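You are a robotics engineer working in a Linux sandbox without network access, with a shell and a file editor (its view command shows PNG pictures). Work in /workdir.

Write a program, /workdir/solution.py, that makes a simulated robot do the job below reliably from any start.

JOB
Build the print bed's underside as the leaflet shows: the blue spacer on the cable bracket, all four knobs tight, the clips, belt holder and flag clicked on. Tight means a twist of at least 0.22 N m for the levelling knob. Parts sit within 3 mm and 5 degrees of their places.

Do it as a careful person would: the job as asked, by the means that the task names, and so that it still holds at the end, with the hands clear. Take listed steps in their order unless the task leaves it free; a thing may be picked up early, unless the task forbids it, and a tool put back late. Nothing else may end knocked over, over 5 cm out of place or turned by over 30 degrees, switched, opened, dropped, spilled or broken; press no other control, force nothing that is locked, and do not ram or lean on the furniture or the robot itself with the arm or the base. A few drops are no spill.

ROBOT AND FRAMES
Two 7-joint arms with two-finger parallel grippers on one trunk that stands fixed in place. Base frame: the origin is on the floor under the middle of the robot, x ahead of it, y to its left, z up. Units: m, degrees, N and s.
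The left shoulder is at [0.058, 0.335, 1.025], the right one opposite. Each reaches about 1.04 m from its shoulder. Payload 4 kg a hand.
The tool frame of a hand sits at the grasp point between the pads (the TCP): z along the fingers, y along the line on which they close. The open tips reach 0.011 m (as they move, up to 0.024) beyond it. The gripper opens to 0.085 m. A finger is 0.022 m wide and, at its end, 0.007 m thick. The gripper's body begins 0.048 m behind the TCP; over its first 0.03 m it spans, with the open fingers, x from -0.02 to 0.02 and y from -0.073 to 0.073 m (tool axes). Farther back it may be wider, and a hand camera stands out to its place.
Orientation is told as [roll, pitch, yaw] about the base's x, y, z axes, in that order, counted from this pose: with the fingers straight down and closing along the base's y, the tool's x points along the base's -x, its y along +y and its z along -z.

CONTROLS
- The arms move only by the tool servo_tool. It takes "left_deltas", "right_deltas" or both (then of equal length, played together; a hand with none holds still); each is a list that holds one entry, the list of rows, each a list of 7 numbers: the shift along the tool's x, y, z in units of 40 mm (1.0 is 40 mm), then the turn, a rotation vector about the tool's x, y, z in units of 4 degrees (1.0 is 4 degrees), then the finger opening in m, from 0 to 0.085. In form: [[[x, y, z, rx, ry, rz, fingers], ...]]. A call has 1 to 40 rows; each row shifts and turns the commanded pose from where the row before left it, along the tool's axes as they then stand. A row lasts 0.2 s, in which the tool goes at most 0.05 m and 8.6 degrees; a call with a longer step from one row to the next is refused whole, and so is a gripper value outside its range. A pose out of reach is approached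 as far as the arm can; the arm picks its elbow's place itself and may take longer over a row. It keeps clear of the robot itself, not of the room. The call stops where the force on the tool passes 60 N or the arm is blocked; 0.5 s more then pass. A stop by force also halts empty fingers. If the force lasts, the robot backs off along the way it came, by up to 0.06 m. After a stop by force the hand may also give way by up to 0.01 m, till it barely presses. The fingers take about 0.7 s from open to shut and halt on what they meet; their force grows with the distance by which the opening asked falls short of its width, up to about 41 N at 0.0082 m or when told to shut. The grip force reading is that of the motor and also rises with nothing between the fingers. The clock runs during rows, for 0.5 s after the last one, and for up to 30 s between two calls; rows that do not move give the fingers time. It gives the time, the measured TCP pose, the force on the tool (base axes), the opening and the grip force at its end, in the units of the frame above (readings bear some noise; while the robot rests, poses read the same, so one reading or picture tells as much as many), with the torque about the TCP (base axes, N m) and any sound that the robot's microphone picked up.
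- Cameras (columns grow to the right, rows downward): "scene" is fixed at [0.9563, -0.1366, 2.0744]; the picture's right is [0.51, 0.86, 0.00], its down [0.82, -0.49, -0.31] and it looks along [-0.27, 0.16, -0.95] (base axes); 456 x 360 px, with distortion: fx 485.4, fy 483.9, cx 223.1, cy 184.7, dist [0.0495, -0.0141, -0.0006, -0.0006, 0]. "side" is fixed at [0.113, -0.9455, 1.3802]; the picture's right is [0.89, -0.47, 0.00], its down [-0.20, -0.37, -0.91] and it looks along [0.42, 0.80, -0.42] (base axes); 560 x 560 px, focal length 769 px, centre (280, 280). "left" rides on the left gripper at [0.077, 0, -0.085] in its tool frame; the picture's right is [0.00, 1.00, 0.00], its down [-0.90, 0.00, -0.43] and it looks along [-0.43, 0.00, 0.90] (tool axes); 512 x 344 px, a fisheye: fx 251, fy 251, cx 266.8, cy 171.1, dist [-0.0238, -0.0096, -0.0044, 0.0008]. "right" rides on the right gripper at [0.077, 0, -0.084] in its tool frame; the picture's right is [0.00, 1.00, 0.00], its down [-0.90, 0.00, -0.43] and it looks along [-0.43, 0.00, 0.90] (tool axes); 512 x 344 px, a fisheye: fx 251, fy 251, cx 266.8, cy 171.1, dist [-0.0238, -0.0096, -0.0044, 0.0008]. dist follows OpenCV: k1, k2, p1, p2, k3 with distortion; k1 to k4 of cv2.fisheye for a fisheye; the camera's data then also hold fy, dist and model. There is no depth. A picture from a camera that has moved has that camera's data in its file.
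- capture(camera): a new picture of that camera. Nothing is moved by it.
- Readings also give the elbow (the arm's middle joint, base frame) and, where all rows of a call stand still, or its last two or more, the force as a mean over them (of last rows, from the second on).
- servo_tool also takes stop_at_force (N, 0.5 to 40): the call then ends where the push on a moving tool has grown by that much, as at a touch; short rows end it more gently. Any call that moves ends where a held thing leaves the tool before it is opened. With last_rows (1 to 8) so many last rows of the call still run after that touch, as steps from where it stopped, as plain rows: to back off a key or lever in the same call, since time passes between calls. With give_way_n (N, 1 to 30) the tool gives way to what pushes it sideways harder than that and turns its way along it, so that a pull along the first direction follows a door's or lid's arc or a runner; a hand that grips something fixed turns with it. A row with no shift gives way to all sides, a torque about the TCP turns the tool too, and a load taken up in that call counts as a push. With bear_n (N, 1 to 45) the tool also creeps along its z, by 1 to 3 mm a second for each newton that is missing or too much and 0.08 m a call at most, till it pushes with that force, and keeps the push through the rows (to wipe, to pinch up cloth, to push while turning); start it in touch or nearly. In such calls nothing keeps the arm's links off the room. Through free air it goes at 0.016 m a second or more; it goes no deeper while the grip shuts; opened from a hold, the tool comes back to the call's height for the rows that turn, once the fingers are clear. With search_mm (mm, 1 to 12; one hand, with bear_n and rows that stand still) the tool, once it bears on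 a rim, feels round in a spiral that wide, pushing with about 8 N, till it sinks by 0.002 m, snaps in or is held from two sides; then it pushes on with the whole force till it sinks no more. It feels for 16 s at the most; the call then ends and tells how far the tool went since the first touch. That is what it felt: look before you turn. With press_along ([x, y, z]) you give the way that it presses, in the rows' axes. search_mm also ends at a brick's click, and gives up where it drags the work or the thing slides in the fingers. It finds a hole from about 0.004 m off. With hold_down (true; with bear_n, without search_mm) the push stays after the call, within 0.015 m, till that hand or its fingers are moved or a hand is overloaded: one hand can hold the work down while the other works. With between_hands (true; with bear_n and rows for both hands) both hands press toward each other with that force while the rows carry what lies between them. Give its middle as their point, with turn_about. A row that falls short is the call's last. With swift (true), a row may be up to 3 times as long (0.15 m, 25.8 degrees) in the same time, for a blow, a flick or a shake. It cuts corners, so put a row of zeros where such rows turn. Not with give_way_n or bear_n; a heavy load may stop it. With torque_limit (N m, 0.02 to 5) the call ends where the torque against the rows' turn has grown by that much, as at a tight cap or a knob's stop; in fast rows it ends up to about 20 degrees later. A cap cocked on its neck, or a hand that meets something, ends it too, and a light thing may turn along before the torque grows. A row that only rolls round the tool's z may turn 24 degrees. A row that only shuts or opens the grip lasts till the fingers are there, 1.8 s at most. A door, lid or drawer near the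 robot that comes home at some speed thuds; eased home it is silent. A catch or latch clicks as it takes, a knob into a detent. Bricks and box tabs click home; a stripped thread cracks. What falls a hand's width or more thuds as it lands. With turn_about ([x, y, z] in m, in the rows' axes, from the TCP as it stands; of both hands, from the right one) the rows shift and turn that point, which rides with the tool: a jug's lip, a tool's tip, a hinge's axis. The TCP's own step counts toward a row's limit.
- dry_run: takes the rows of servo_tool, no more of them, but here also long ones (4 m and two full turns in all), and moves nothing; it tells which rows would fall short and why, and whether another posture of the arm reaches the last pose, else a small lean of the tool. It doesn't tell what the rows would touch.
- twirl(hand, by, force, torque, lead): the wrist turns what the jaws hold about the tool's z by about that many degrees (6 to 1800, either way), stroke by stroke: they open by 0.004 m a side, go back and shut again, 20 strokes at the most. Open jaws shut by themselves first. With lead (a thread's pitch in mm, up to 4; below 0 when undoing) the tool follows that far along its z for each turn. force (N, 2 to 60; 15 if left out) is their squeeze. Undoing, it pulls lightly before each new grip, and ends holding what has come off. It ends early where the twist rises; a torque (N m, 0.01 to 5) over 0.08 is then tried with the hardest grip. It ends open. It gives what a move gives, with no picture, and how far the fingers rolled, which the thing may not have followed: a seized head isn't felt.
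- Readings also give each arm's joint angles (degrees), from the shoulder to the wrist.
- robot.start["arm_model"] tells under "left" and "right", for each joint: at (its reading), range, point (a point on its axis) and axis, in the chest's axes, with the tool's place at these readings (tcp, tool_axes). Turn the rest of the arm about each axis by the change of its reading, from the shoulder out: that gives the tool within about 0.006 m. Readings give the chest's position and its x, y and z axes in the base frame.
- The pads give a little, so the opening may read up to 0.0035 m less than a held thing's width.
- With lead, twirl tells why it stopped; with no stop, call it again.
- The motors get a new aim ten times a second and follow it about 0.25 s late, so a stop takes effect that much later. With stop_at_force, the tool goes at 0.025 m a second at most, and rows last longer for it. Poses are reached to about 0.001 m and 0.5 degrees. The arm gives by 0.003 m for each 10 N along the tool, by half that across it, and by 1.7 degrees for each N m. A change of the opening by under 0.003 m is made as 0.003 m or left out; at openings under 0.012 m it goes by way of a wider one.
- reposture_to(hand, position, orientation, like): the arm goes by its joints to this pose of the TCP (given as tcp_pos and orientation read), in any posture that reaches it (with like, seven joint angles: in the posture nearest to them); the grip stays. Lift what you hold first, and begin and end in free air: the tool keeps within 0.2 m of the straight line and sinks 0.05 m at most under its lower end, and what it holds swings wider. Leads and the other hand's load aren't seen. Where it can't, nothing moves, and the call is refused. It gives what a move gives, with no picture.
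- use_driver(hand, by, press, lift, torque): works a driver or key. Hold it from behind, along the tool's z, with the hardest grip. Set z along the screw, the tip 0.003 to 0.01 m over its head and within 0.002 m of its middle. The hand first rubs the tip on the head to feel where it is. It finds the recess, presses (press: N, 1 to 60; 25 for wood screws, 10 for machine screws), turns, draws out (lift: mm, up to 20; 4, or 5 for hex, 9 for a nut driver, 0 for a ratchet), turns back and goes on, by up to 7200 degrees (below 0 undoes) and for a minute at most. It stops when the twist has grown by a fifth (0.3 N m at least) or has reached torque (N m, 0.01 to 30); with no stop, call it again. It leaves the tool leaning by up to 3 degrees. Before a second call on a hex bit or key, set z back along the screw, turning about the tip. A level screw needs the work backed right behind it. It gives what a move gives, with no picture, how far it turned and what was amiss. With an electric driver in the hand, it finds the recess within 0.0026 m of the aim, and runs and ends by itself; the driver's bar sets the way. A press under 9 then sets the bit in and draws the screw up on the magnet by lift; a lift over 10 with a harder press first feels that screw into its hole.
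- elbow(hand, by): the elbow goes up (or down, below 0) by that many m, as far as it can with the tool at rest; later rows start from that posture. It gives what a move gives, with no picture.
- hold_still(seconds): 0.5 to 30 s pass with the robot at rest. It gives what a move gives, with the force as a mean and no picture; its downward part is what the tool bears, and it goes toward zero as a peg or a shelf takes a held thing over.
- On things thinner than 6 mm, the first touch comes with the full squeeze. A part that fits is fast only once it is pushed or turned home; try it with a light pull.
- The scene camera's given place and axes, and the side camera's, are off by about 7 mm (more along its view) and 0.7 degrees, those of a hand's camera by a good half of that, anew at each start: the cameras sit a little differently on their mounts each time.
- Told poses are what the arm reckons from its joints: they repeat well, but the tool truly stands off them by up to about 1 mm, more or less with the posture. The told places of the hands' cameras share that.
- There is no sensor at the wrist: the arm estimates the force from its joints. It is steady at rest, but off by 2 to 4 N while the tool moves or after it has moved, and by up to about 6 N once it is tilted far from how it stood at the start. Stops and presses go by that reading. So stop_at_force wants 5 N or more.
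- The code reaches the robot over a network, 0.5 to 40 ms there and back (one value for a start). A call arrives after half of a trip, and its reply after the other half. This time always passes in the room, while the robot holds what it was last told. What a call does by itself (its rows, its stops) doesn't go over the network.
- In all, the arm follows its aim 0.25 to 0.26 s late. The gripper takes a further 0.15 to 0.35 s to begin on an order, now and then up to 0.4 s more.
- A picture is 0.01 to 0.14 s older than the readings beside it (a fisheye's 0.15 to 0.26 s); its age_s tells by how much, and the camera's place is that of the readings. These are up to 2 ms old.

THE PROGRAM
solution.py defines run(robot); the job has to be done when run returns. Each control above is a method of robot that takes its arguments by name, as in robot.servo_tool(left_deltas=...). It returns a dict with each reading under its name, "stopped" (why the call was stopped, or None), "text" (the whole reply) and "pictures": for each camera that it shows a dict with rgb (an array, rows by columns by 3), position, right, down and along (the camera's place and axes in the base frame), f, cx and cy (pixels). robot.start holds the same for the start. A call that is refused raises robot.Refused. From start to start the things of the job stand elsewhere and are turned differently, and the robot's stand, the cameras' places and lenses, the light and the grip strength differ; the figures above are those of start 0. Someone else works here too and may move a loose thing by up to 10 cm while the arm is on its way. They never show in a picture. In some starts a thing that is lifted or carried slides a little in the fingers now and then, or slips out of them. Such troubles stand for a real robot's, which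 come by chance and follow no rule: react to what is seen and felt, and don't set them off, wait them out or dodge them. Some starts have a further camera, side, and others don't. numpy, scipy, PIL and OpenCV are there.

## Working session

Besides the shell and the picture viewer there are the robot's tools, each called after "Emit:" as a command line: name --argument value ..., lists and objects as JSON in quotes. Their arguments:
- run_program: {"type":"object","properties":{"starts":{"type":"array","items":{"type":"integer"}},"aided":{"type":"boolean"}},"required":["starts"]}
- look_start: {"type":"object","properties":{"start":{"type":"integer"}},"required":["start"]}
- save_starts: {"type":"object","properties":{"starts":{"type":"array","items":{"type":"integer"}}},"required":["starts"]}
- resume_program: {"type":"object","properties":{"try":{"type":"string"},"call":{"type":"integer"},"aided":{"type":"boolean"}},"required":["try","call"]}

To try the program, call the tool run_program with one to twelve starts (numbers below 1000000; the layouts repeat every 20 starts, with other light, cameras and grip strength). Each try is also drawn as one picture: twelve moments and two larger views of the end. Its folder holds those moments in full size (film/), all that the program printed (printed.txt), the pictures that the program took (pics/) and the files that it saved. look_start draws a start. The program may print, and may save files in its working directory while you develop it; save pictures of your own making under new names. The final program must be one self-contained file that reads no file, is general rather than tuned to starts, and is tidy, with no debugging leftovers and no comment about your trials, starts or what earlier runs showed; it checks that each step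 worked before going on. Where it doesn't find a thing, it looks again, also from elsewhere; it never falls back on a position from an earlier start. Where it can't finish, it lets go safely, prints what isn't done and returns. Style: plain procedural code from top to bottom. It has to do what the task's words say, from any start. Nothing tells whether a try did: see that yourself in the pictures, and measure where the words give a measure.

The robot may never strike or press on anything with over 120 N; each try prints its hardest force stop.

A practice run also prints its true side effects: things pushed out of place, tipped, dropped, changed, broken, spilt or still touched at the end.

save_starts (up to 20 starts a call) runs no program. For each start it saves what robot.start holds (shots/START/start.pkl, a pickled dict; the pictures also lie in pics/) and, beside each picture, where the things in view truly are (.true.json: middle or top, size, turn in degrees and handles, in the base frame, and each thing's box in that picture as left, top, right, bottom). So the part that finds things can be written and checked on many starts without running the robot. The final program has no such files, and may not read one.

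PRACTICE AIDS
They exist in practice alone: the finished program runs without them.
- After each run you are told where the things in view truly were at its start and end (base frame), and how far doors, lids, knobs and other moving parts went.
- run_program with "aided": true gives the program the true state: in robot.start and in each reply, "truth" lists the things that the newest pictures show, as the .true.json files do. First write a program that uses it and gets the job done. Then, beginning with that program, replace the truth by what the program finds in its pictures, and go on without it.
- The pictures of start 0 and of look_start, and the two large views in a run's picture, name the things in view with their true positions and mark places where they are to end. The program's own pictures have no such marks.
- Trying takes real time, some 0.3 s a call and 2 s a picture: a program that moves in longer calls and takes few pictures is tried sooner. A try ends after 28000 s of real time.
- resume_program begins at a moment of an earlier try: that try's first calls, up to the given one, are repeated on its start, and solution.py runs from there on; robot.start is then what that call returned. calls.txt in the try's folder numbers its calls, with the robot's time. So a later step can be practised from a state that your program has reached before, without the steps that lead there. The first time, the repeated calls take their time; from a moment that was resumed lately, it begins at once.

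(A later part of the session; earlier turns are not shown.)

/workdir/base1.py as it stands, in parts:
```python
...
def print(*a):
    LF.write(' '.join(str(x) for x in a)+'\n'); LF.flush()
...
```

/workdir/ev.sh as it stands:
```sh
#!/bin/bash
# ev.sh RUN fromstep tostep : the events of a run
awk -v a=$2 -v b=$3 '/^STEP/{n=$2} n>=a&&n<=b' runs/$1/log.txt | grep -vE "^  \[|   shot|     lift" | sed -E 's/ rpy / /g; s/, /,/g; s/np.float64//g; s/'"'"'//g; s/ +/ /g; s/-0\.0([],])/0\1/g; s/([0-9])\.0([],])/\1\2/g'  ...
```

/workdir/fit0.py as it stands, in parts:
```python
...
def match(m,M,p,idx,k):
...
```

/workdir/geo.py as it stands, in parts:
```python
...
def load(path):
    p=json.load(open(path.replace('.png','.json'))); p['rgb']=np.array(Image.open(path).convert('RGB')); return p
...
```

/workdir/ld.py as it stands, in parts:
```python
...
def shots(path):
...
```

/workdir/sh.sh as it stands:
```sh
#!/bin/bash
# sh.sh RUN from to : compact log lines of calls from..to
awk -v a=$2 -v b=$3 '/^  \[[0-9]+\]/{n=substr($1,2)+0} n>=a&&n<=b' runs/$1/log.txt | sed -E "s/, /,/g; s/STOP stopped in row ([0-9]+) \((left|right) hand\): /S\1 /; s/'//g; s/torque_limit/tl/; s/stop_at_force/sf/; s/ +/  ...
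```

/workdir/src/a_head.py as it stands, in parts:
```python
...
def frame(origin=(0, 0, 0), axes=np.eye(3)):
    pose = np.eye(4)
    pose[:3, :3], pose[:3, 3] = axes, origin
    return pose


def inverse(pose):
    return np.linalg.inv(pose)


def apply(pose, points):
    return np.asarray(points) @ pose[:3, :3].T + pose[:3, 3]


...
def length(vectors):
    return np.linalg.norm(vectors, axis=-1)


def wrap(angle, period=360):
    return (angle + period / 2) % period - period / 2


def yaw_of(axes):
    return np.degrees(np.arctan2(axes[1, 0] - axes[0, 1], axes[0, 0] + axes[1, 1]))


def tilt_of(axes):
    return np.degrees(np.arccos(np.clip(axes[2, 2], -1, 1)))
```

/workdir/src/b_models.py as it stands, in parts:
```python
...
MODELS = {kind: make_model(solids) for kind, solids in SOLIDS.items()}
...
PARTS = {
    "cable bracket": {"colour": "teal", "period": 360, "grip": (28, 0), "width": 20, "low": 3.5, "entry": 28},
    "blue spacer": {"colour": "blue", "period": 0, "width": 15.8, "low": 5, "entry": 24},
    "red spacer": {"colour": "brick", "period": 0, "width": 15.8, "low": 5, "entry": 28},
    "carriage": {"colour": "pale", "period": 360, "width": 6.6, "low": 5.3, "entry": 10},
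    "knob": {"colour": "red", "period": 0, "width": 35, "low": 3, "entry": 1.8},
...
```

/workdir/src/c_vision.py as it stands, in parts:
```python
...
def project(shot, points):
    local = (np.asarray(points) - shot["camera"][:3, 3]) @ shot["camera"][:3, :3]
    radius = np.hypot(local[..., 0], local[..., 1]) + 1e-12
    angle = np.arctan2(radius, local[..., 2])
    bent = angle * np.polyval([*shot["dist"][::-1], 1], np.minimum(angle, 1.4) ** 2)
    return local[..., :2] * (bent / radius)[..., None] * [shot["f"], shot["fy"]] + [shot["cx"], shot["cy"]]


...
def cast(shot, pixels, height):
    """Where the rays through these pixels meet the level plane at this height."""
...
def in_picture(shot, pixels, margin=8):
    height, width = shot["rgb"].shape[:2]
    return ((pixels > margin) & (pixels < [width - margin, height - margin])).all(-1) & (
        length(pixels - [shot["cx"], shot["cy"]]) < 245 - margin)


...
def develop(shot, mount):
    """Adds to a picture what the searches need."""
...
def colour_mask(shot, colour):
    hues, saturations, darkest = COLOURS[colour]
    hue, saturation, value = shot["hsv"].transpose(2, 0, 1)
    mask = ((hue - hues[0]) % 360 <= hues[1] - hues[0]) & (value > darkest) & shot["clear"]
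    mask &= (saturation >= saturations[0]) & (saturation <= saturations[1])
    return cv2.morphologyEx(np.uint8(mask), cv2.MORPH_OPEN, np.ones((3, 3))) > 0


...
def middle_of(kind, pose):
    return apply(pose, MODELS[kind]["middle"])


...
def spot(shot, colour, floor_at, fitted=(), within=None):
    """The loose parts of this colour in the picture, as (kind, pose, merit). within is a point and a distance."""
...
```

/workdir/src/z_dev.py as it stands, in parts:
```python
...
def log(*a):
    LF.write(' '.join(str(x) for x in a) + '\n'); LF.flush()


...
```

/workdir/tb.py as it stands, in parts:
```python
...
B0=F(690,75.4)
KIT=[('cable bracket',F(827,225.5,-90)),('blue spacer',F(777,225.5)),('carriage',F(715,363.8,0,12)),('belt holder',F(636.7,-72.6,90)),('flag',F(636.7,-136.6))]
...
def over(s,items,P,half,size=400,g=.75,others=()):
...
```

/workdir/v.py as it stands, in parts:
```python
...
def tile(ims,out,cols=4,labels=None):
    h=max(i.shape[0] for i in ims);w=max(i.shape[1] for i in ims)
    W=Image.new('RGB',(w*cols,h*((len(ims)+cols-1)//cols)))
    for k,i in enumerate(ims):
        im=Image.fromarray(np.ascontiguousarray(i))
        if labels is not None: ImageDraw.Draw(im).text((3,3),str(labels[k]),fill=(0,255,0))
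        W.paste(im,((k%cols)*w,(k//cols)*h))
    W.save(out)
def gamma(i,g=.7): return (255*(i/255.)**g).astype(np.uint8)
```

Emit:
resume_program --try "015_start6" --call 222

```text
start 6: the program ran to its end; ended at 494 s after 70 calls; force stops 0; side effects: none; picture: runs/018_start6/film.png
truly, at the start (base frame, m): cable bracket middle [0.827, 0.209, 0.758], turned -180.0 degrees; short bed spacer middle [0.777, 0.225, 0.756], turned -90.0 degrees; long bed spacer middle [0.73, 0.225, 0.758], turned -90.0 degrees; long bed spacer middle [0.683, 0.225, 0.758], turned -90.0 degrees; long bed spacer middle [0.636, 0.225, 0.758], turned -90.0 degrees; bed carriage middle [0.715, 0.363, 0.767], turned -90.0 degrees; linear bearing middle [0.769, -0.213, 0.76], turned -90.0 degrees; linear bearing middle [0.769, -0.273, 0.76], turned -90.0 degrees; linear bearing middle [0.701, -0.273, 0.76], turned -90.0 degrees; levelling knob middle [0.771, -0.073, 0.757], turned -90.0 degrees; levelling knob middle [0.771, -0.143, 0.757], turned -90.0 degrees; levelling knob middle [0.701, -0.073, 0.757], turned -90.0 degrees; levelling knob middle [0.701, -0.143, 0.757], turned -90.0 degrees; bearing clip middle [0.637, -0.202, 0.762], turned -90.0 degrees; bearing clip middle [0.637, -0.272, 0.762], turned -90.0 degrees; bearing clip middle [0.701, -0.212, 0.762], turned -90.0 degrees
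truly, at the end (base frame, m): cable bracket middle [0.782, 0.15, 0.758], turned -90.0 degrees; long bed spacer middle [0.615, -0.001, 0.762], turned -117.0 degrees; long bed spacer middle [0.615, 0.15, 0.762], turned -89.0 degrees; long bed spacer middle [0.765, 0.0, 0.762], turned -109.0 degrees; bed carriage middle [0.689, 0.075, 0.777], turned -90.0 degrees; linear bearing middle [0.716, 0.111, 0.786], turned -90.0 degrees; linear bearing middle [0.69, 0.038, 0.786], turned -90.0 degrees; linear bearing middle [0.664, 0.112, 0.786], turned -90.0 degrees; levelling knob middle [0.771, -0.073, 0.757], turned -90.0 degrees; levelling knob middle [0.771, -0.143, 0.757], turned -90.0 degrees; levelling knob middle [0.701, -0.073, 0.757], turned -90.0 degrees; levelling knob middle [0.701, -0.143, 0.757], turned -90.0 degrees; bearing clip middle [0.664, 0.112, 0.788], turned -90.0 degrees; bearing clip middle [0.716, 0.112, 0.788], turned -91.0 degrees; bearing clip middle [0.689, 0.038, 0.788], turned -90.0 degrees; belt holder middle [0.637, -0.073, 0.759], turned 0.0 degrees
Stopped: the belt holder can't be taken
Not fitted: belt holder, flag
```

```bash
cd /workdir; ./ev.sh 018_start6 12 13 200 | head -30; ./sh.sh 018_start6 222 232 200
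```

```text
STEP 12 belt holder call 222 t 345.6
 seen [(belt holder,[634.1,-73.6,749.6],93,0,(0.49))]
 follow bed 0.9 [690.5,74,749.5] [0,0,-0.1]
 seen [(flag,[637.4,-137.6,749.6],179,0,(0.71)),(belt holder,[637.3,-73.5,749.6],90,0,(0.9))]
 seen [(belt holder,[633,-73,749.6],105,0,(0.45))]
 follow bed 0.88 [690.3,73.9,749.6] [0,0,-0.2]
 seen [(flag,[637.2,-137.5,749.6],0,0,(0.71)),(belt holder,[637.1,-73.5,749.5],90,0,(0.9))]
 seen []
 follow bed 0.91 [690.6,74.4,749.5] [0,0,-0.1]
 seen [(flag,[637.5,-137.4,749.6],179,0,(0.67)),(belt holder,[637.4,-73.5,749.5],90,0,(0.87))]
 seen [(belt holder,[632.2,-73.4,749.6],90,0,(0.48))]
 follow bed 0.88 [690.6,73.8,749.6] [0,0,-0.1]
 seen [(flag,[637.3,-137.5,749.6],1,0,(0.71)),(belt holder,[637.3,-73.7,749.5],90,0,(0.9))]
 seen []
 follow bed 0.88 [690.8,74.1,749.5] [0,0,-0.1]
 seen [(flag,[637.5,-137.7,749.6],-180,0,(0.7)),(belt holder,[637.5,-73.7,749.5],89,0,(0.89))]
 seen [(belt holder,[633.3,-73.1,749.6],105,0,(0.45))]
 follow bed 0.89 [689.9,74.6,749.7] [0,0,-0.2]
 seen [(flag,[636.1,-136.6,749.6],1,0,(0.7)),(belt holder,[636.3,-72.8,749.5],89,0,(0.91))]
 seen [(belt holder,[632.9,-73.7,749.5],75,0,(0.46))]
 follow bed 0.89 [690.5,74.1,749.4] [0,0,-0.1]
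 seen [(flag,[637.2,-137.4,749.5],1,0,(0.71)),(belt holder,[637.3,-73.7,749.5],90,0,(0.89))]
 seen []
 follow bed 0.89 [690.3,74.2,749.4] [0,0,-0.1]
 seen [(flag,[637,-137.5,749.6],-180,0,(0.69)),(belt holder,[637.1,-73.5,749.5],90,0,(0.88))]
 seen []
 follow bed 0.86 [690.4,72.8,749.3] [0,0,-0.1]
 seen [(flag,[637.2,-138.1,749.6],180,0,(0.67)),(belt holder,[637.1,-74.6,749.5],90,0,(0.89))]
 seen [(belt holder,[633.3,-73.2,749.5],104,0,(0.46))]
 follow bed 0.89 [690.6,73.9,749.5] [0,0,-0.1]
 [223] t350.5 r 22 [477.3,-274.7,1024.6] [0.0,-15.0,-15.1] F [1.6,0.3,-0.7] Tz -0.22 g 44.0 0.0 q7 141 
 [224] t354.4 l 16 [636.5,-74.6,832.0] [0.1,-0.1,0.7] F [-1.2,-1.7,-0.6] Tz -0.16 g 47.2 0.1 q7 136 
 shot 225 left
 seen [(belt holder,[634.1,-73.6,749.6],93,0,(0.49))]
 [226] t357.9 l 13 [479.8,275.3,1024.9] [-0.2,-14.7,14.9] F [-0.6,-2.2,0.2] Tz -0.09 g 47.2 0.0 q7 140 
 [227] t360.4 r 10 [574.1,-67.7,931.4] [0.1,-4.9,-5.9] F [0.9,-1.1,2.0] Tz -0.12 g 44.0 0.1 q7 128 
 shot 228 right
 follow bed 0.9 [690.5,74.0,749.5] rpy [-0.0,-0.0,-0.1]
 seen [(flag,[637.4,-137.6,749.6],179,0,(0.71)),(belt holder,[637.3,-73.5,749.6],90,0,(0.9))]
 [229] t362.7 r 7 [477.1,-275.0,1024.6] [0.5,-15.1,-15.2] F [1.8,0.2,0.5] Tz -0.11 g 44.0 0.1 q7 142 
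 [230] t366.6 l 16 [637.0,-73.4,832.2] [0.1,0.0,0.0] F [0.3,-0.5,0.3] Tz 0.01 g 47.2 0.2 q7 136 
 shot 231 left
 seen [(belt holder,[633.0,-73.0,749.6],105,0,(0.45))]
 [232] t370.1 l 13 [479.8,275.0,1024.9] [-0.2,-15.2,15.1] F [-0.4,-0.6,0.4] Tz -0.21 g 47.2 0.1 q7 138 
```

```bash
cd /workdir && for r in 0 3 4 7; do echo == $r; grep -nE "^STEP|seen|   shot|SETBACK|GAVE" runs/015_start$r/log.txt | awk '/STEP [6-8] /{p=1} p' | sed -E 's/np.float64//g; s/, /,/g' | cut -c1-130 | grep -B1 -E "seen \[\]|0\.4[0-9]\)" | head -8; done; cat v.py
```

```text
== 0
252:   shot 125 left
254:   seen [('knob',[700.3,-73.9,750.3],-1,0,(0.69)),('knob',[770.3,-73.6,750.3],1,0,(0.47)),('belt holder',[636.3,-73.9,750.3],9
256:   shot 127 left
258:   seen []
260:   shot 129 left
262:   seen []
--
309:   shot 154 left
== 3
267:   shot 136 left
268:   seen []
270:   shot 138 left
272:   seen []
--
278:   shot 142 left
279:   seen []
281:   shot 144 left
== 4
275:   shot 137 left
276:   seen []
--
348:   shot 172 left
350:   seen [('bearing',[690.7,400.0,748.2],2,0,(0.48)),('flag',[833.5,224.3,755.6],-180,90,(0.37))]
352:   shot 174 left
354:   seen [('knob',[700.6,-73.4,748.1],-2,0,(0.69)),('knob',[771.1,-73.5,748.1],0,0,(0.47)),('belt holder',[636.5,-73.1,748.2],9
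--
== 7
244:   shot 123 left
245:   seen []
--
251:   shot 127 left
253:   seen [('flag',[944.4,320.7,757.5],-18,90,(0.49)),('bearing',[822.5,226.2,761.7],-3,90,(0.53))]
255:   shot 129 left
256:   seen []
--
import pickle,numpy as np,cv2
from geo import *
from PIL import Image,ImageDraw
def zoom(p,P,half=.035,size=420):
    """virtual upright pinhole view centred on P"""
    o=np.array(p['position']); a=np.array(P)-o; d=np.linalg.norm(a); a/=d
    r=-np.array(p['right']); r=r-a*(r@a); r/=np.linalg.norm(r); dn=np.cross(a,r)
    f=size/2/(half/d); g=(np.arange(size)-(size-1)/2)/f
    U,V=np.meshgrid(g,g); uv=project(p,o+a+U[...,None]*r+V[...,None]*dn).astype(np.float32)
    q={'position':o,'right':r,'down':dn,'along':a,'f':f,'cx':(size-1)/2,'cy':(size-1)/2,'n':p.get('n')}
    q['rgb']=cv2.remap(p['rgb'],uv[...,0],uv[...,1],cv2.INTER_CUBIC); return q
def tile(ims,out,cols=4,labels=None):
    h=max(i.shape[0] for i in ims);w=max(i.shape[1] for i in ims)
    W=Image.new('RGB',(w*cols,h*((len(ims)+cols-1)//cols)))
    for k,i in enumerate(ims):
        im=Image.fromarray(np.ascontiguousarray(i))
        if labels is not None: ImageDraw.Draw(im).text((3,3),str(labels[k]),fill=(0,255,0))
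        W.paste(im,((k%cols)*w,(k//cols)*h))
    W.save(out)
def gamma(i,g=.7): return (255*(i/255.)**g).astype(np.uint8)
```

```bash
cd /workdir && cat > t7.py <<'EOF'
exec(open('tb.py').read())
ims=[];lab=[]
for run,n,col in (('018_start6',225,'yellow'),('015_start3',136,'pale'),('015_start4',137,'pale'),('015_start7',123,'pale')):
    S={s['n']:s for s in shots(f'runs/{run}/shots.pkl')}
    s=S[n]; develop(s,s['job']['mount'][s['hand']])
    m=colour_mask(s,col)
    im=gamma(s['rgb'],.8).copy(); im2=im.copy(); im2[m]=(255,0,255); im2[~s['clear']]//=3
    ims+=[im[::-1,::-1],im2[::-1,::-1]]; lab+=[f'{run} {n}']*2
tile(ims,'tmp/a.png',2,lab)
EOF
python t7.py
```

```text
(no output)
```

View /workdir/tmp/a.png

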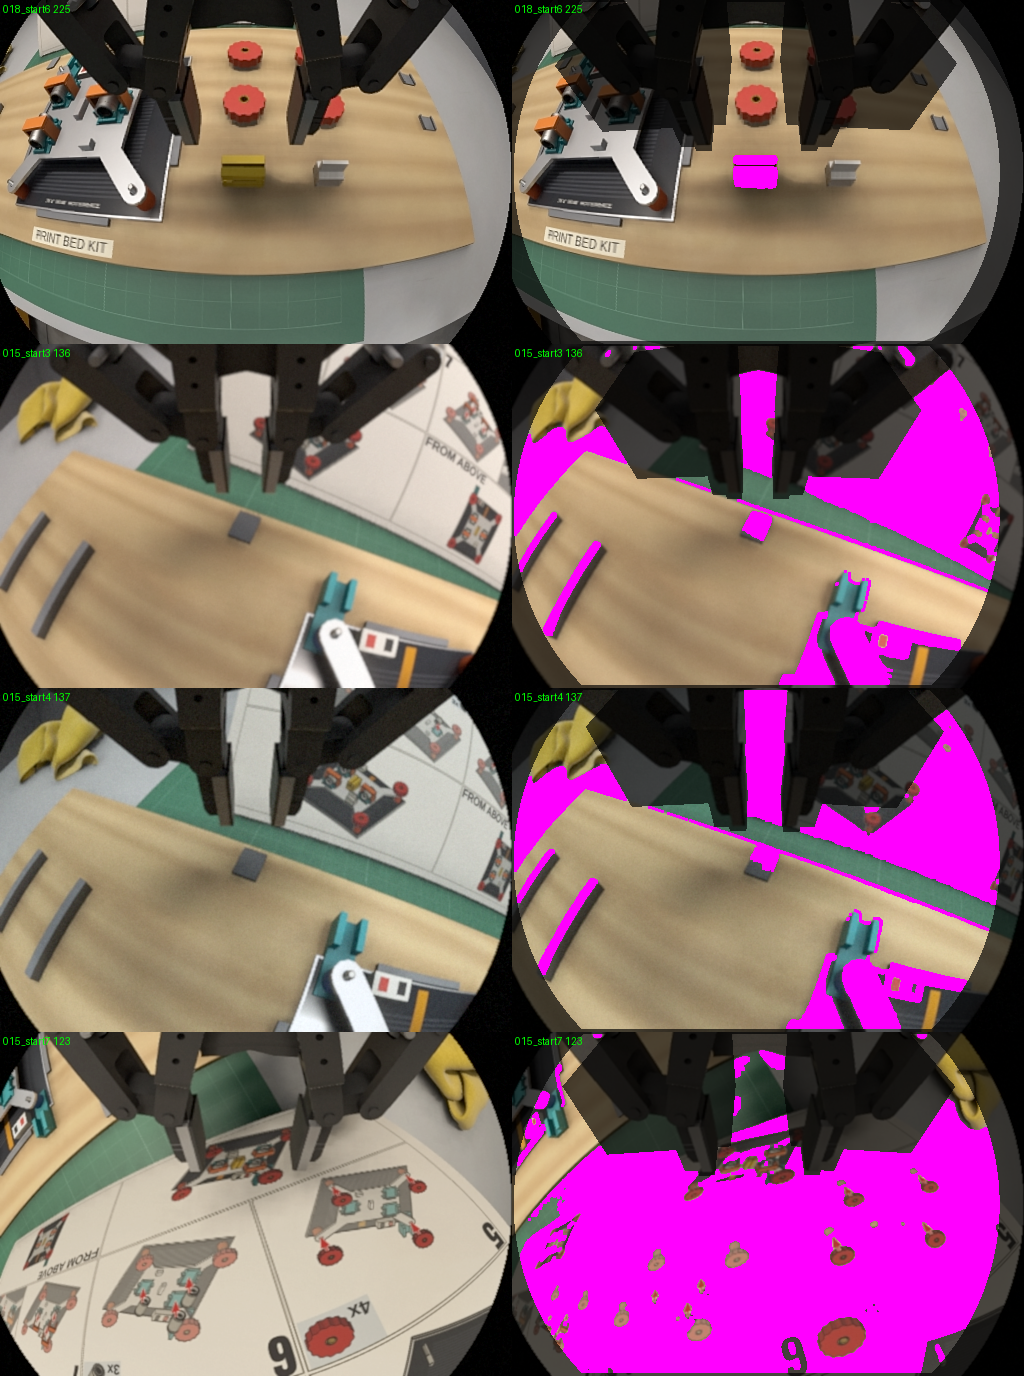

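```bash
cd /workdir && cat > t7.py <<'EOF'
exec(open('tb.py').read())
ims=[];lab=[]
for run in range(8):
    S=shots(f'runs/015_start{run}/shots.pkl'); c=0
    for s in S:
        if s['hand']!='right' or s['job']['held'] or s['job']['bed'] is None: continue
        t=s['tool'][:3,3]
        for k,M in KIT:
            if k=='bearing' and length((t-M[:3,3])[:2])<.045 and t[2]<.86 and c<2:
                develop(s,s['job']['mount'][s['hand']])
                P=middle_of(k,M); m=colour_mask(s,'pale')
                f=[x for x in spot(s,'pale',lambda at:s['job']['bed'][2,3],(),(P,.02))]
                s2=dict(s); s2['rgb']=s['rgb'].copy(); s2['rgb'][m]=s2['rgb'][m]//2+np.uint8([127,0,127])
                ims+=[over(s,[],P,.04,250),over(s2,[(a,b) for a,b,_ in f],P,.04,250)]
                lab+=[f"{run} {s['n']}",str([(a,round(float(c),2)) for a,b,c in f])]; c+=1
                break
tile(ims,'tmp/a.png',8,lab)
EOF
python t7.py
```

```text
(no output)
```

View /workdir/tmp/a.png

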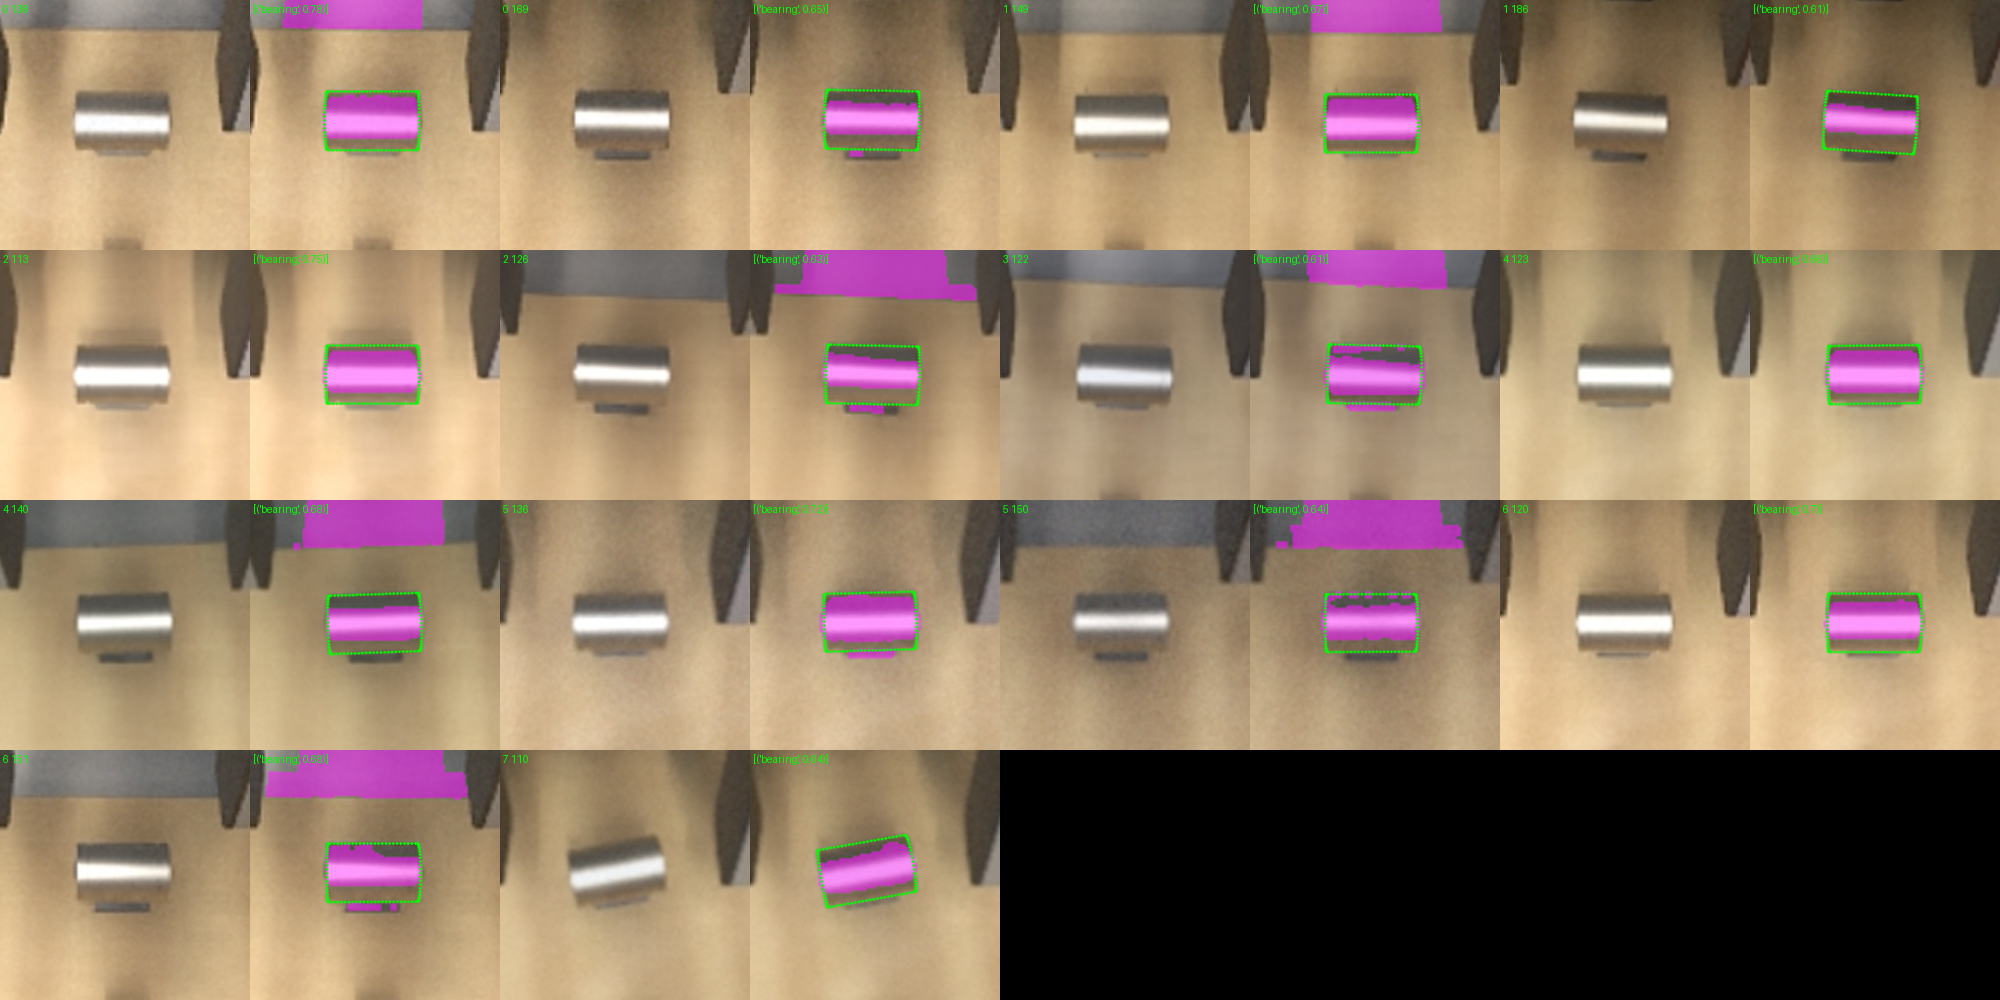

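```bash
cd /workdir && cat > ds.py <<'EOF'
"""labelled shots: python ds.py -> tmp/ds.pkl"""
exec(open('tb.py').read())
import re,glob,sys
out=[]
for run in sorted(glob.glob('runs/015_start*'))+sorted(glob.glob('runs/014_start*'))+['runs/018_start6']:
    takes=[];n=0
    for l in open(run+'/log.txt'):
        m=re.match(r'   shot (\d+)',l)
        if m: n=int(m[1])
        m=re.match(r'  plan .* take \[([-\d.]+), ([-\d.]+)',l)
        if m: takes.append((n,np.array([float(m[1]),float(m[2])])/1000))
    last=[]
    for s in shots(run+'/shots.pkl'):
        j=s['job']
        if j['bed'] is None or j['held'] or np.allclose(j['mount']['left'],np.eye(4)): continue
        if length((j['bed']-B0)[:2,3])>.006: continue
        t=s['tool'][:3,3]
        if sum(length(t-u)<.004 for u in last)>=1: continue
        last.append(t)
        D=frame((j['bed']-B0)[:3,3])
        nf=[k for k,_ in j['fitted']]
        there=[(k,D@M) for k,M in KIT if not any(m<s['n'] and length(middle_of(k,D@M)[:2]-p)<.03 for m,p in takes) and nf.count(k)<[a for a,_ in KIT].count(k)]
        d={k:v for k,v in s.items() if k!='rgb'}; d['png']=cv2.imencode('.png',s['rgb'])[1].tobytes(); d['there']=there; d['run']=run[5:]
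        out.append(d)
pickle.dump(out,open('tmp/ds.pkl','wb')); print(len(out))
EOF
python ds.py
cat > evd.py <<'EOF'
"""evaluate spot() on the labelled shots: python evd.py colour [stride] [extra.py]"""
exec(open('tb.py').read())
import sys,collections
from multiprocessing import Pool
for f in sys.argv[3:]: exec(open(f).read())
COL=sys.argv[1].split(',')
DS=pickle.load(open('tmp/ds.pkl','rb'))[::int(sys.argv[2])]
def one(i):
    s=dict(DS[i]); s['rgb']=cv2.imdecode(np.frombuffer(s['png'],np.uint8),1); j=s['job']
    develop(s,j['mount'][s['hand']]); eye=s['camera'][:3,3]
    asm=[(k,j['bed']@p) for k,p in j['fitted']]+[t for t in s['there'] if t[0]=='carriage']
    z=j['bed'][2,3]
    def floor(p):
        if p is None: return z
        x,y,_=abs(apply(inverse(j['bed']),p)); return z+.004*(max(x,y)<.09)
    mid=cast(s,[s['cx'],s['cy']],z); rows=[]
    for col in COL:
        F=spot(s,col,floor,asm,(mid,.2)); used=set()
        for k,M in s['there']:
            if k=='carriage' or PARTS[k]['colour']!=col: continue
            px=project(s,apply(M,MODELS[k]['corners'])); P=middle_of(k,M)
            vis=in_picture(s,px).all() and s['clear'][tuple(np.int32(px).T[::-1])].all() and length((P-mid)[:2])<.18
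            near=[(q,f) for q,f in enumerate(F) if length((middle_of(*f[:2])-P)[:2])<.014]
            used|={q for q,_ in near}
            if vis:
                f=near[0][1] if near else None
                ok=f is not None and f[0]==k and tilt_of(f[1])<10
                rows.append(('T',k,i,round(length(P-eye),2),f and round(f[2],2),ok,f and (middle_of(*f[:2])-P)*1000,f and wrap(yaw_of(f[1])-yaw_of(M),PARTS[k]['period'] or 1),f))
        rows+=[('F',f[0],i,round(length(f[1][:3,3]-eye),2),round(f[2],2),False,middle_of(*f[:2])*1000,tilt_of(f[1]),f) for q,f in enumerate(F) if q not in used]
    return rows
t=time.time()
with Pool(2) as p: R=sum(p.map(one,range(len(DS)),8),[])
pickle.dump((R,int(sys.argv[2])),open('tmp/evd.pkl','wb'))
print('time/shot',round((time.time()-t)/len(DS)*2,2))
for k in PARTS:
    for nm,lo,hi in (('near',0,.215),('far',.215,1)):
        T=[r for r in R if r[0]=='T' and r[1]==k and lo<=r[3]<hi]
        if not T: continue
        good=[r for r in T if r[5]]; 
        e=np.array([length(r[6][:2]) for r in good]); y=np.array([abs(r[7]) for r in good]); m=np.array([r[4] for r in good])
        print(f"{k:13s}{nm:5s} n {len(T):3d} miss {sum(r[4] is None for r in T):3d} wrong {sum(r[4] is not None and not r[5] for r in T):3d}", f"merit p5/50 {np.percentile(m,5):.2f} {np.median(m):.2f} <.5: {(m<.5).sum()} err p50/95 {np.median(e):.1f} {np.percentile(e,95):.1f} >3.5: {(e>3.5).sum()} yaw>5: {(y>5).sum()}" if good else '')
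    Fs=[r for r in R if r[0]=='F' and r[1]==k]
    if Fs:
        c=collections.defaultdict(list)
        for r in Fs: c[tuple(np.round(r[6][:2]/25).astype(int)*25)].append(r[4])
        print('   false',len(Fs),[(int(a),int(b),len(v),float(max(v))) for (a,b),v in sorted(c.items(),key=lambda t:-max(t[1]))][:9])
EOF
python evd.py pale,yellow,orange,red,brick,blue,teal 1
```

```text
411
time/shot 0.53
cable bracketnear  n  13 miss   2 wrong   0 merit p5/50 0.68 0.77 <.5: 0 err p50/95 0.5 2.3 >3.5: 0 yaw>5: 0
cable bracketfar   n  13 miss   1 wrong   0 merit p5/50 0.74 0.77 <.5: 0 err p50/95 0.6 1.7 >3.5: 0 yaw>5: 0
   false 37 [(775, 150, 13, 0.84), (825, 175, 3, 0.82), (825, 200, 4, 0.8), (800, 150, 2, 0.75), (650, 125, 8, 0.53), (700, 25, 1, 0.48), (700, 400, 1, 0.48), (650, 100, 1, 0.47), (750, 400, 1, 0.47)]
blue spacer  near  n  23 miss   0 wrong   0 merit p5/50 0.72 0.78 <.5: 0 err p50/95 0.6 1.1 >3.5: 0 yaw>5: 0
blue spacer  far   n  26 miss   0 wrong   3 merit p5/50 0.64 0.71 <.5: 0 err p50/95 0.5 1.3 >3.5: 0 yaw>5: 0
   false 13 [(775, 225, 1, 0.75), (775, 150, 11, 0.72), (750, 150, 1, 0.54)]
red spacer   near  n 101 miss   0 wrong   0 merit p5/50 0.75 0.82 <.5: 0 err p50/95 0.6 1.3 >3.5: 0 yaw>5: 0
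red spacer   far   n 133 miss   1 wrong   0 merit p5/50 0.69 0.78 <.5: 0 err p50/95 0.5 2.0 >3.5: 0 yaw>5: 0
   false 42 [(775, 0, 14, 0.8), (625, 150, 12, 0.79), (625, 0, 12, 0.73), (700, -125, 1, 0.5), (800, 0, 2, 0.5), (700, -75, 1, 0.47)]
knob         near  n 107 miss   7 wrong   0 merit p5/50 0.65 0.69 <.5: 0 err p50/95 0.8 2.3 >3.5: 0 yaw>5: 0
knob         far   n 255 miss   1 wrong  46 merit p5/50 0.66 0.69 <.5: 0 err p50/95 0.9 2.8 >3.5: 7 yaw>5: 0
   false 17 [(750, -150, 2, 0.73), (700, -125, 1, 0.72), (825, -150, 2, 0.7), (725, -50, 3, 0.69), (625, 0, 1, 0.56), (725, -100, 1, 0.56), (625, -25, 1, 0.54), (1125, 325, 2, 0.53), (800, 25, 1, 0.53)]
bearing      near  n  40 miss   3 wrong   3 merit p5/50 0.56 0.66 <.5: 1 err p50/95 1.2 2.7 >3.5: 1 yaw>5: 0
bearing      far   n  41 miss   9 wrong   3 merit p5/50 0.46 0.58 <.5: 6 err p50/95 3.8 8.8 >3.5: 18 yaw>5: 13
   false 176 [(825, 225, 39, 0.79), (750, -275, 2, 0.78), (825, -275, 2, 0.77), (725, 450, 8, 0.75), (700, -200, 1, 0.72), (625, 150, 6, 0.7), (575, 100, 9, 0.69), (725, 75, 5, 0.69), (875, 175, 1, 0.69)]
clip         near  n  57 miss   7 wrong   1 merit p5/50 0.71 0.83 <.5: 0 err p50/95 0.9 2.2 >3.5: 1 yaw>5: 1
clip         far   n 107 miss   3 wrong   0 merit p5/50 0.70 0.80 <.5: 2 err p50/95 0.9 2.1 >3.5: 1 yaw>5: 1
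   false 7 [(750, -200, 2, 0.88), (700, -275, 1, 0.8), (700, 125, 2, 0.6), (725, 125, 2, 0.6)]
flag         near  n  25 miss   3 wrong   0 merit p5/50 0.70 0.77 <.5: 0 err p50/95 0.8 2.3 >3.5: 0 yaw>5: 0
flag         far   n  58 miss   4 wrong   0 merit p5/50 0.66 0.77 <.5: 0 err p50/95 0.9 2.6 >3.5: 0 yaw>5: 0
   false 160 [(850, 350, 1, 0.81), (675, -150, 2, 0.76), (775, -225, 17, 0.73), (825, 225, 49, 0.71), (775, -200, 15, 0.7), (700, -275, 17, 0.68), (950, 150, 1, 0.67), (850, -175, 1, 0.6), (775, -275, 19, 0.59)]
belt holder  near  n  17 miss   0 wrong   6 merit p5/50 0.47 0.86 <.5: 2 err p50/95 0.7 2.9 >3.5: 0 yaw>5: 0
belt holder  far   n  68 miss   4 wrong   0 merit p5/50 0.76 0.85 <.5: 0 err p50/95 0.8 2.6 >3.5: 0 yaw>5: 2
   false 17 [(675, -75, 1, 0.9), (675, 225, 7, 0.89), (575, -50, 1, 0.84), (700, 75, 4, 0.54), (700, 100, 4, 0.53)]
```

```bash
cd /workdir
cat > shw.py <<'EOF'
"""shw.py 'condition on r' [max]"""
exec(open('tb.py').read())
import sys
R,st=pickle.load(open('tmp/evd.pkl','rb')); DS=pickle.load(open('tmp/ds.pkl','rb'))[::st]
sel=[r for r in R if eval(sys.argv[1])]; N=int(sys.argv[2]) if len(sys.argv)>2 else 24
print(len(sel)); sel=sel[::max(1,-(-len(sel)//N))]
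ims=[];lab=[]
for r in sel:
    s=dict(DS[r[2]]); s['rgb']=cv2.imdecode(np.frombuffer(s['png'],np.uint8),1); develop(s,s['job']['mount'][s['hand']])
    f=r[8]; P=middle_of(*f[:2]) if f else r[9]
    m=colour_mask(s,PARTS[r[1]]['colour'])
    s2=dict(s); s2['rgb']=s['rgb'].copy(); s2['rgb'][m]=s2['rgb'][m]//2+np.uint8([127,0,127])
    ims+=[over(s,[],P,.035,160),over(s2,[f[:2]] if f else [],P,.035,160)]
    lab+=[f"{r[0]} {r[2]} {r[3]} {np.round(P[:2]*1000).astype(int)}",f"{f[0]} {f[2]:.2f} t{tilt_of(f[1]):.0f}" if f else '']
tile(ims,'tmp/a.png',8,lab)
EOF
sed -i 's/PARTS\[k\]\[.period.\] or 1),f))/PARTS[k]["period"] or 1),f,P))/' evd.py && python evd.py pale 1 >/dev/null && python shw.py "r[0]=='F' and r[4]>0.58" 28 && cp tmp/a.png tmp/b.png && python shw.py "r[0]=='T' and r[1]=='bearing' and (not r[5] or length(r[6][:2])>3.5)" 24
```

```text
108
37
```

View /workdir/tmp/b.png

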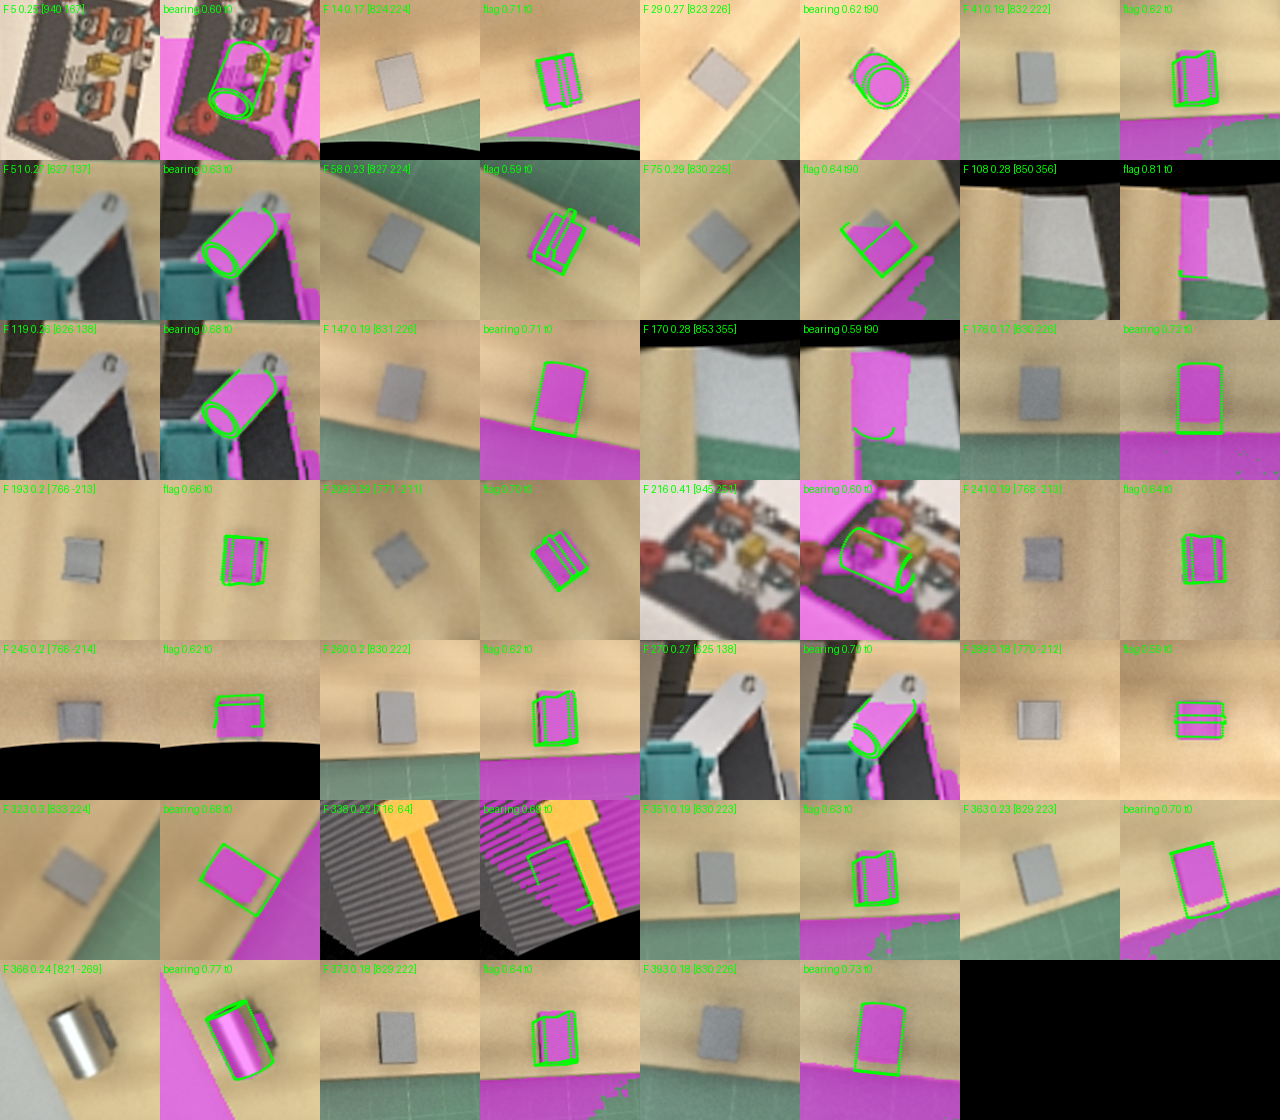

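View /workdir/tmp/a.png

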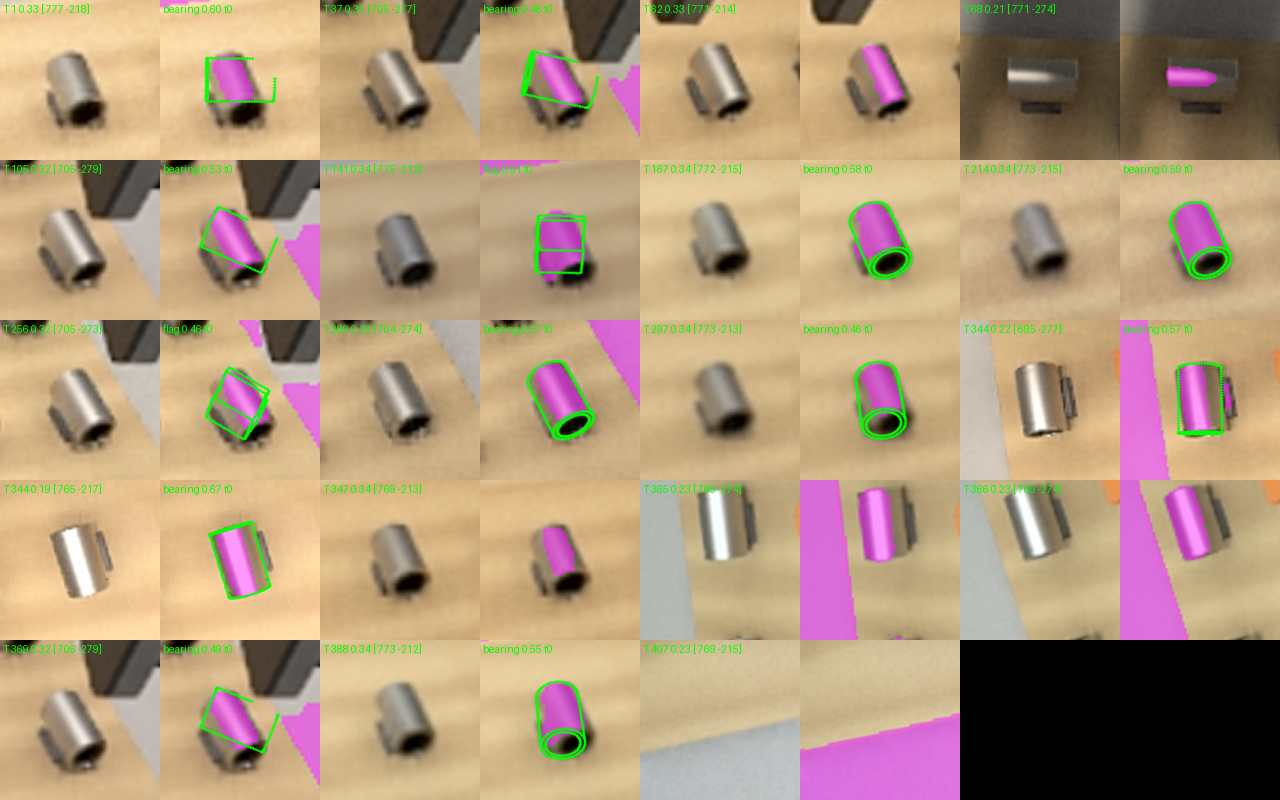

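```bash
cd /workdir && cat > y1.py <<'EOF'
_cm = colour_mask
def colour_mask(shot, colour):
    if colour != "pale":
        return _cm(shot, colour)
    if "odd" not in shot:
        near = cv2.GaussianBlur(shot["rgb"], (0, 0), 0.7) + 6.0
        ground = cv2.medianBlur(shot["rgb"], 75) + 6.0
        ratio = np.log(near / ground)
        odd = (ratio[..., 2] - ratio[..., 0] > 0.2) | (ratio[..., 1] > 0.25) | (ratio[..., 1] < -0.42)
        mask = odd & (shot["hsv"][..., 1] < 0.5) & shot["clear"]
        mask = cv2.morphologyEx(np.uint8(mask), cv2.MORPH_CLOSE, np.ones((3, 3)))
        shot["odd"] = cv2.morphologyEx(mask, cv2.MORPH_OPEN, np.ones((3, 3))) > 0
    return shot["odd"]
EOF
python evd.py pale 1 y1.py; sed -i 's/^import sys$/import sys\nfor f in sys.argv[3:]: exec(open(f).read())/' shw.py; python shw.py "r[0]=='T' and (not r[5] or length(r[6][:2])>3.5 or r[4]<.6)" 28 y1.py
```

```text
time/shot 0.41
bearing      near  n  40 miss   3 wrong   0 merit p5/50 0.53 0.76 <.5: 2 err p50/95 1.0 2.5 >3.5: 1 yaw>5: 0
bearing      far   n  41 miss   5 wrong   4 merit p5/50 0.57 0.64 <.5: 0 err p50/95 2.6 4.8 >3.5: 9 yaw>5: 16
   false 202 [(825, -200, 2, 0.84), (550, 350, 3, 0.83), (825, -275, 2, 0.8), (700, -200, 1, 0.75), (825, 225, 29, 0.74), (850, 275, 1, 0.74), (750, -275, 2, 0.72), (850, 325, 9, 0.68), (675, 0, 4, 0.64)]
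flag         near  n  25 miss   0 wrong   1 merit p5/50 0.57 0.83 <.5: 0 err p50/95 0.9 2.8 >3.5: 1 yaw>5: 5
flag         far   n  58 miss   0 wrong   0 merit p5/50 0.75 0.85 <.5: 0 err p50/95 0.9 2.4 >3.5: 1 yaw>5: 2
   false 224 [(775, -225, 17, 0.77), (675, -150, 1, 0.72), (825, 225, 64, 0.71), (800, 150, 15, 0.7), (775, -200, 19, 0.67), (700, -275, 22, 0.67), (825, 175, 1, 0.64), (775, -275, 19, 0.61), (725, -100, 1, 0.6)]
39
```

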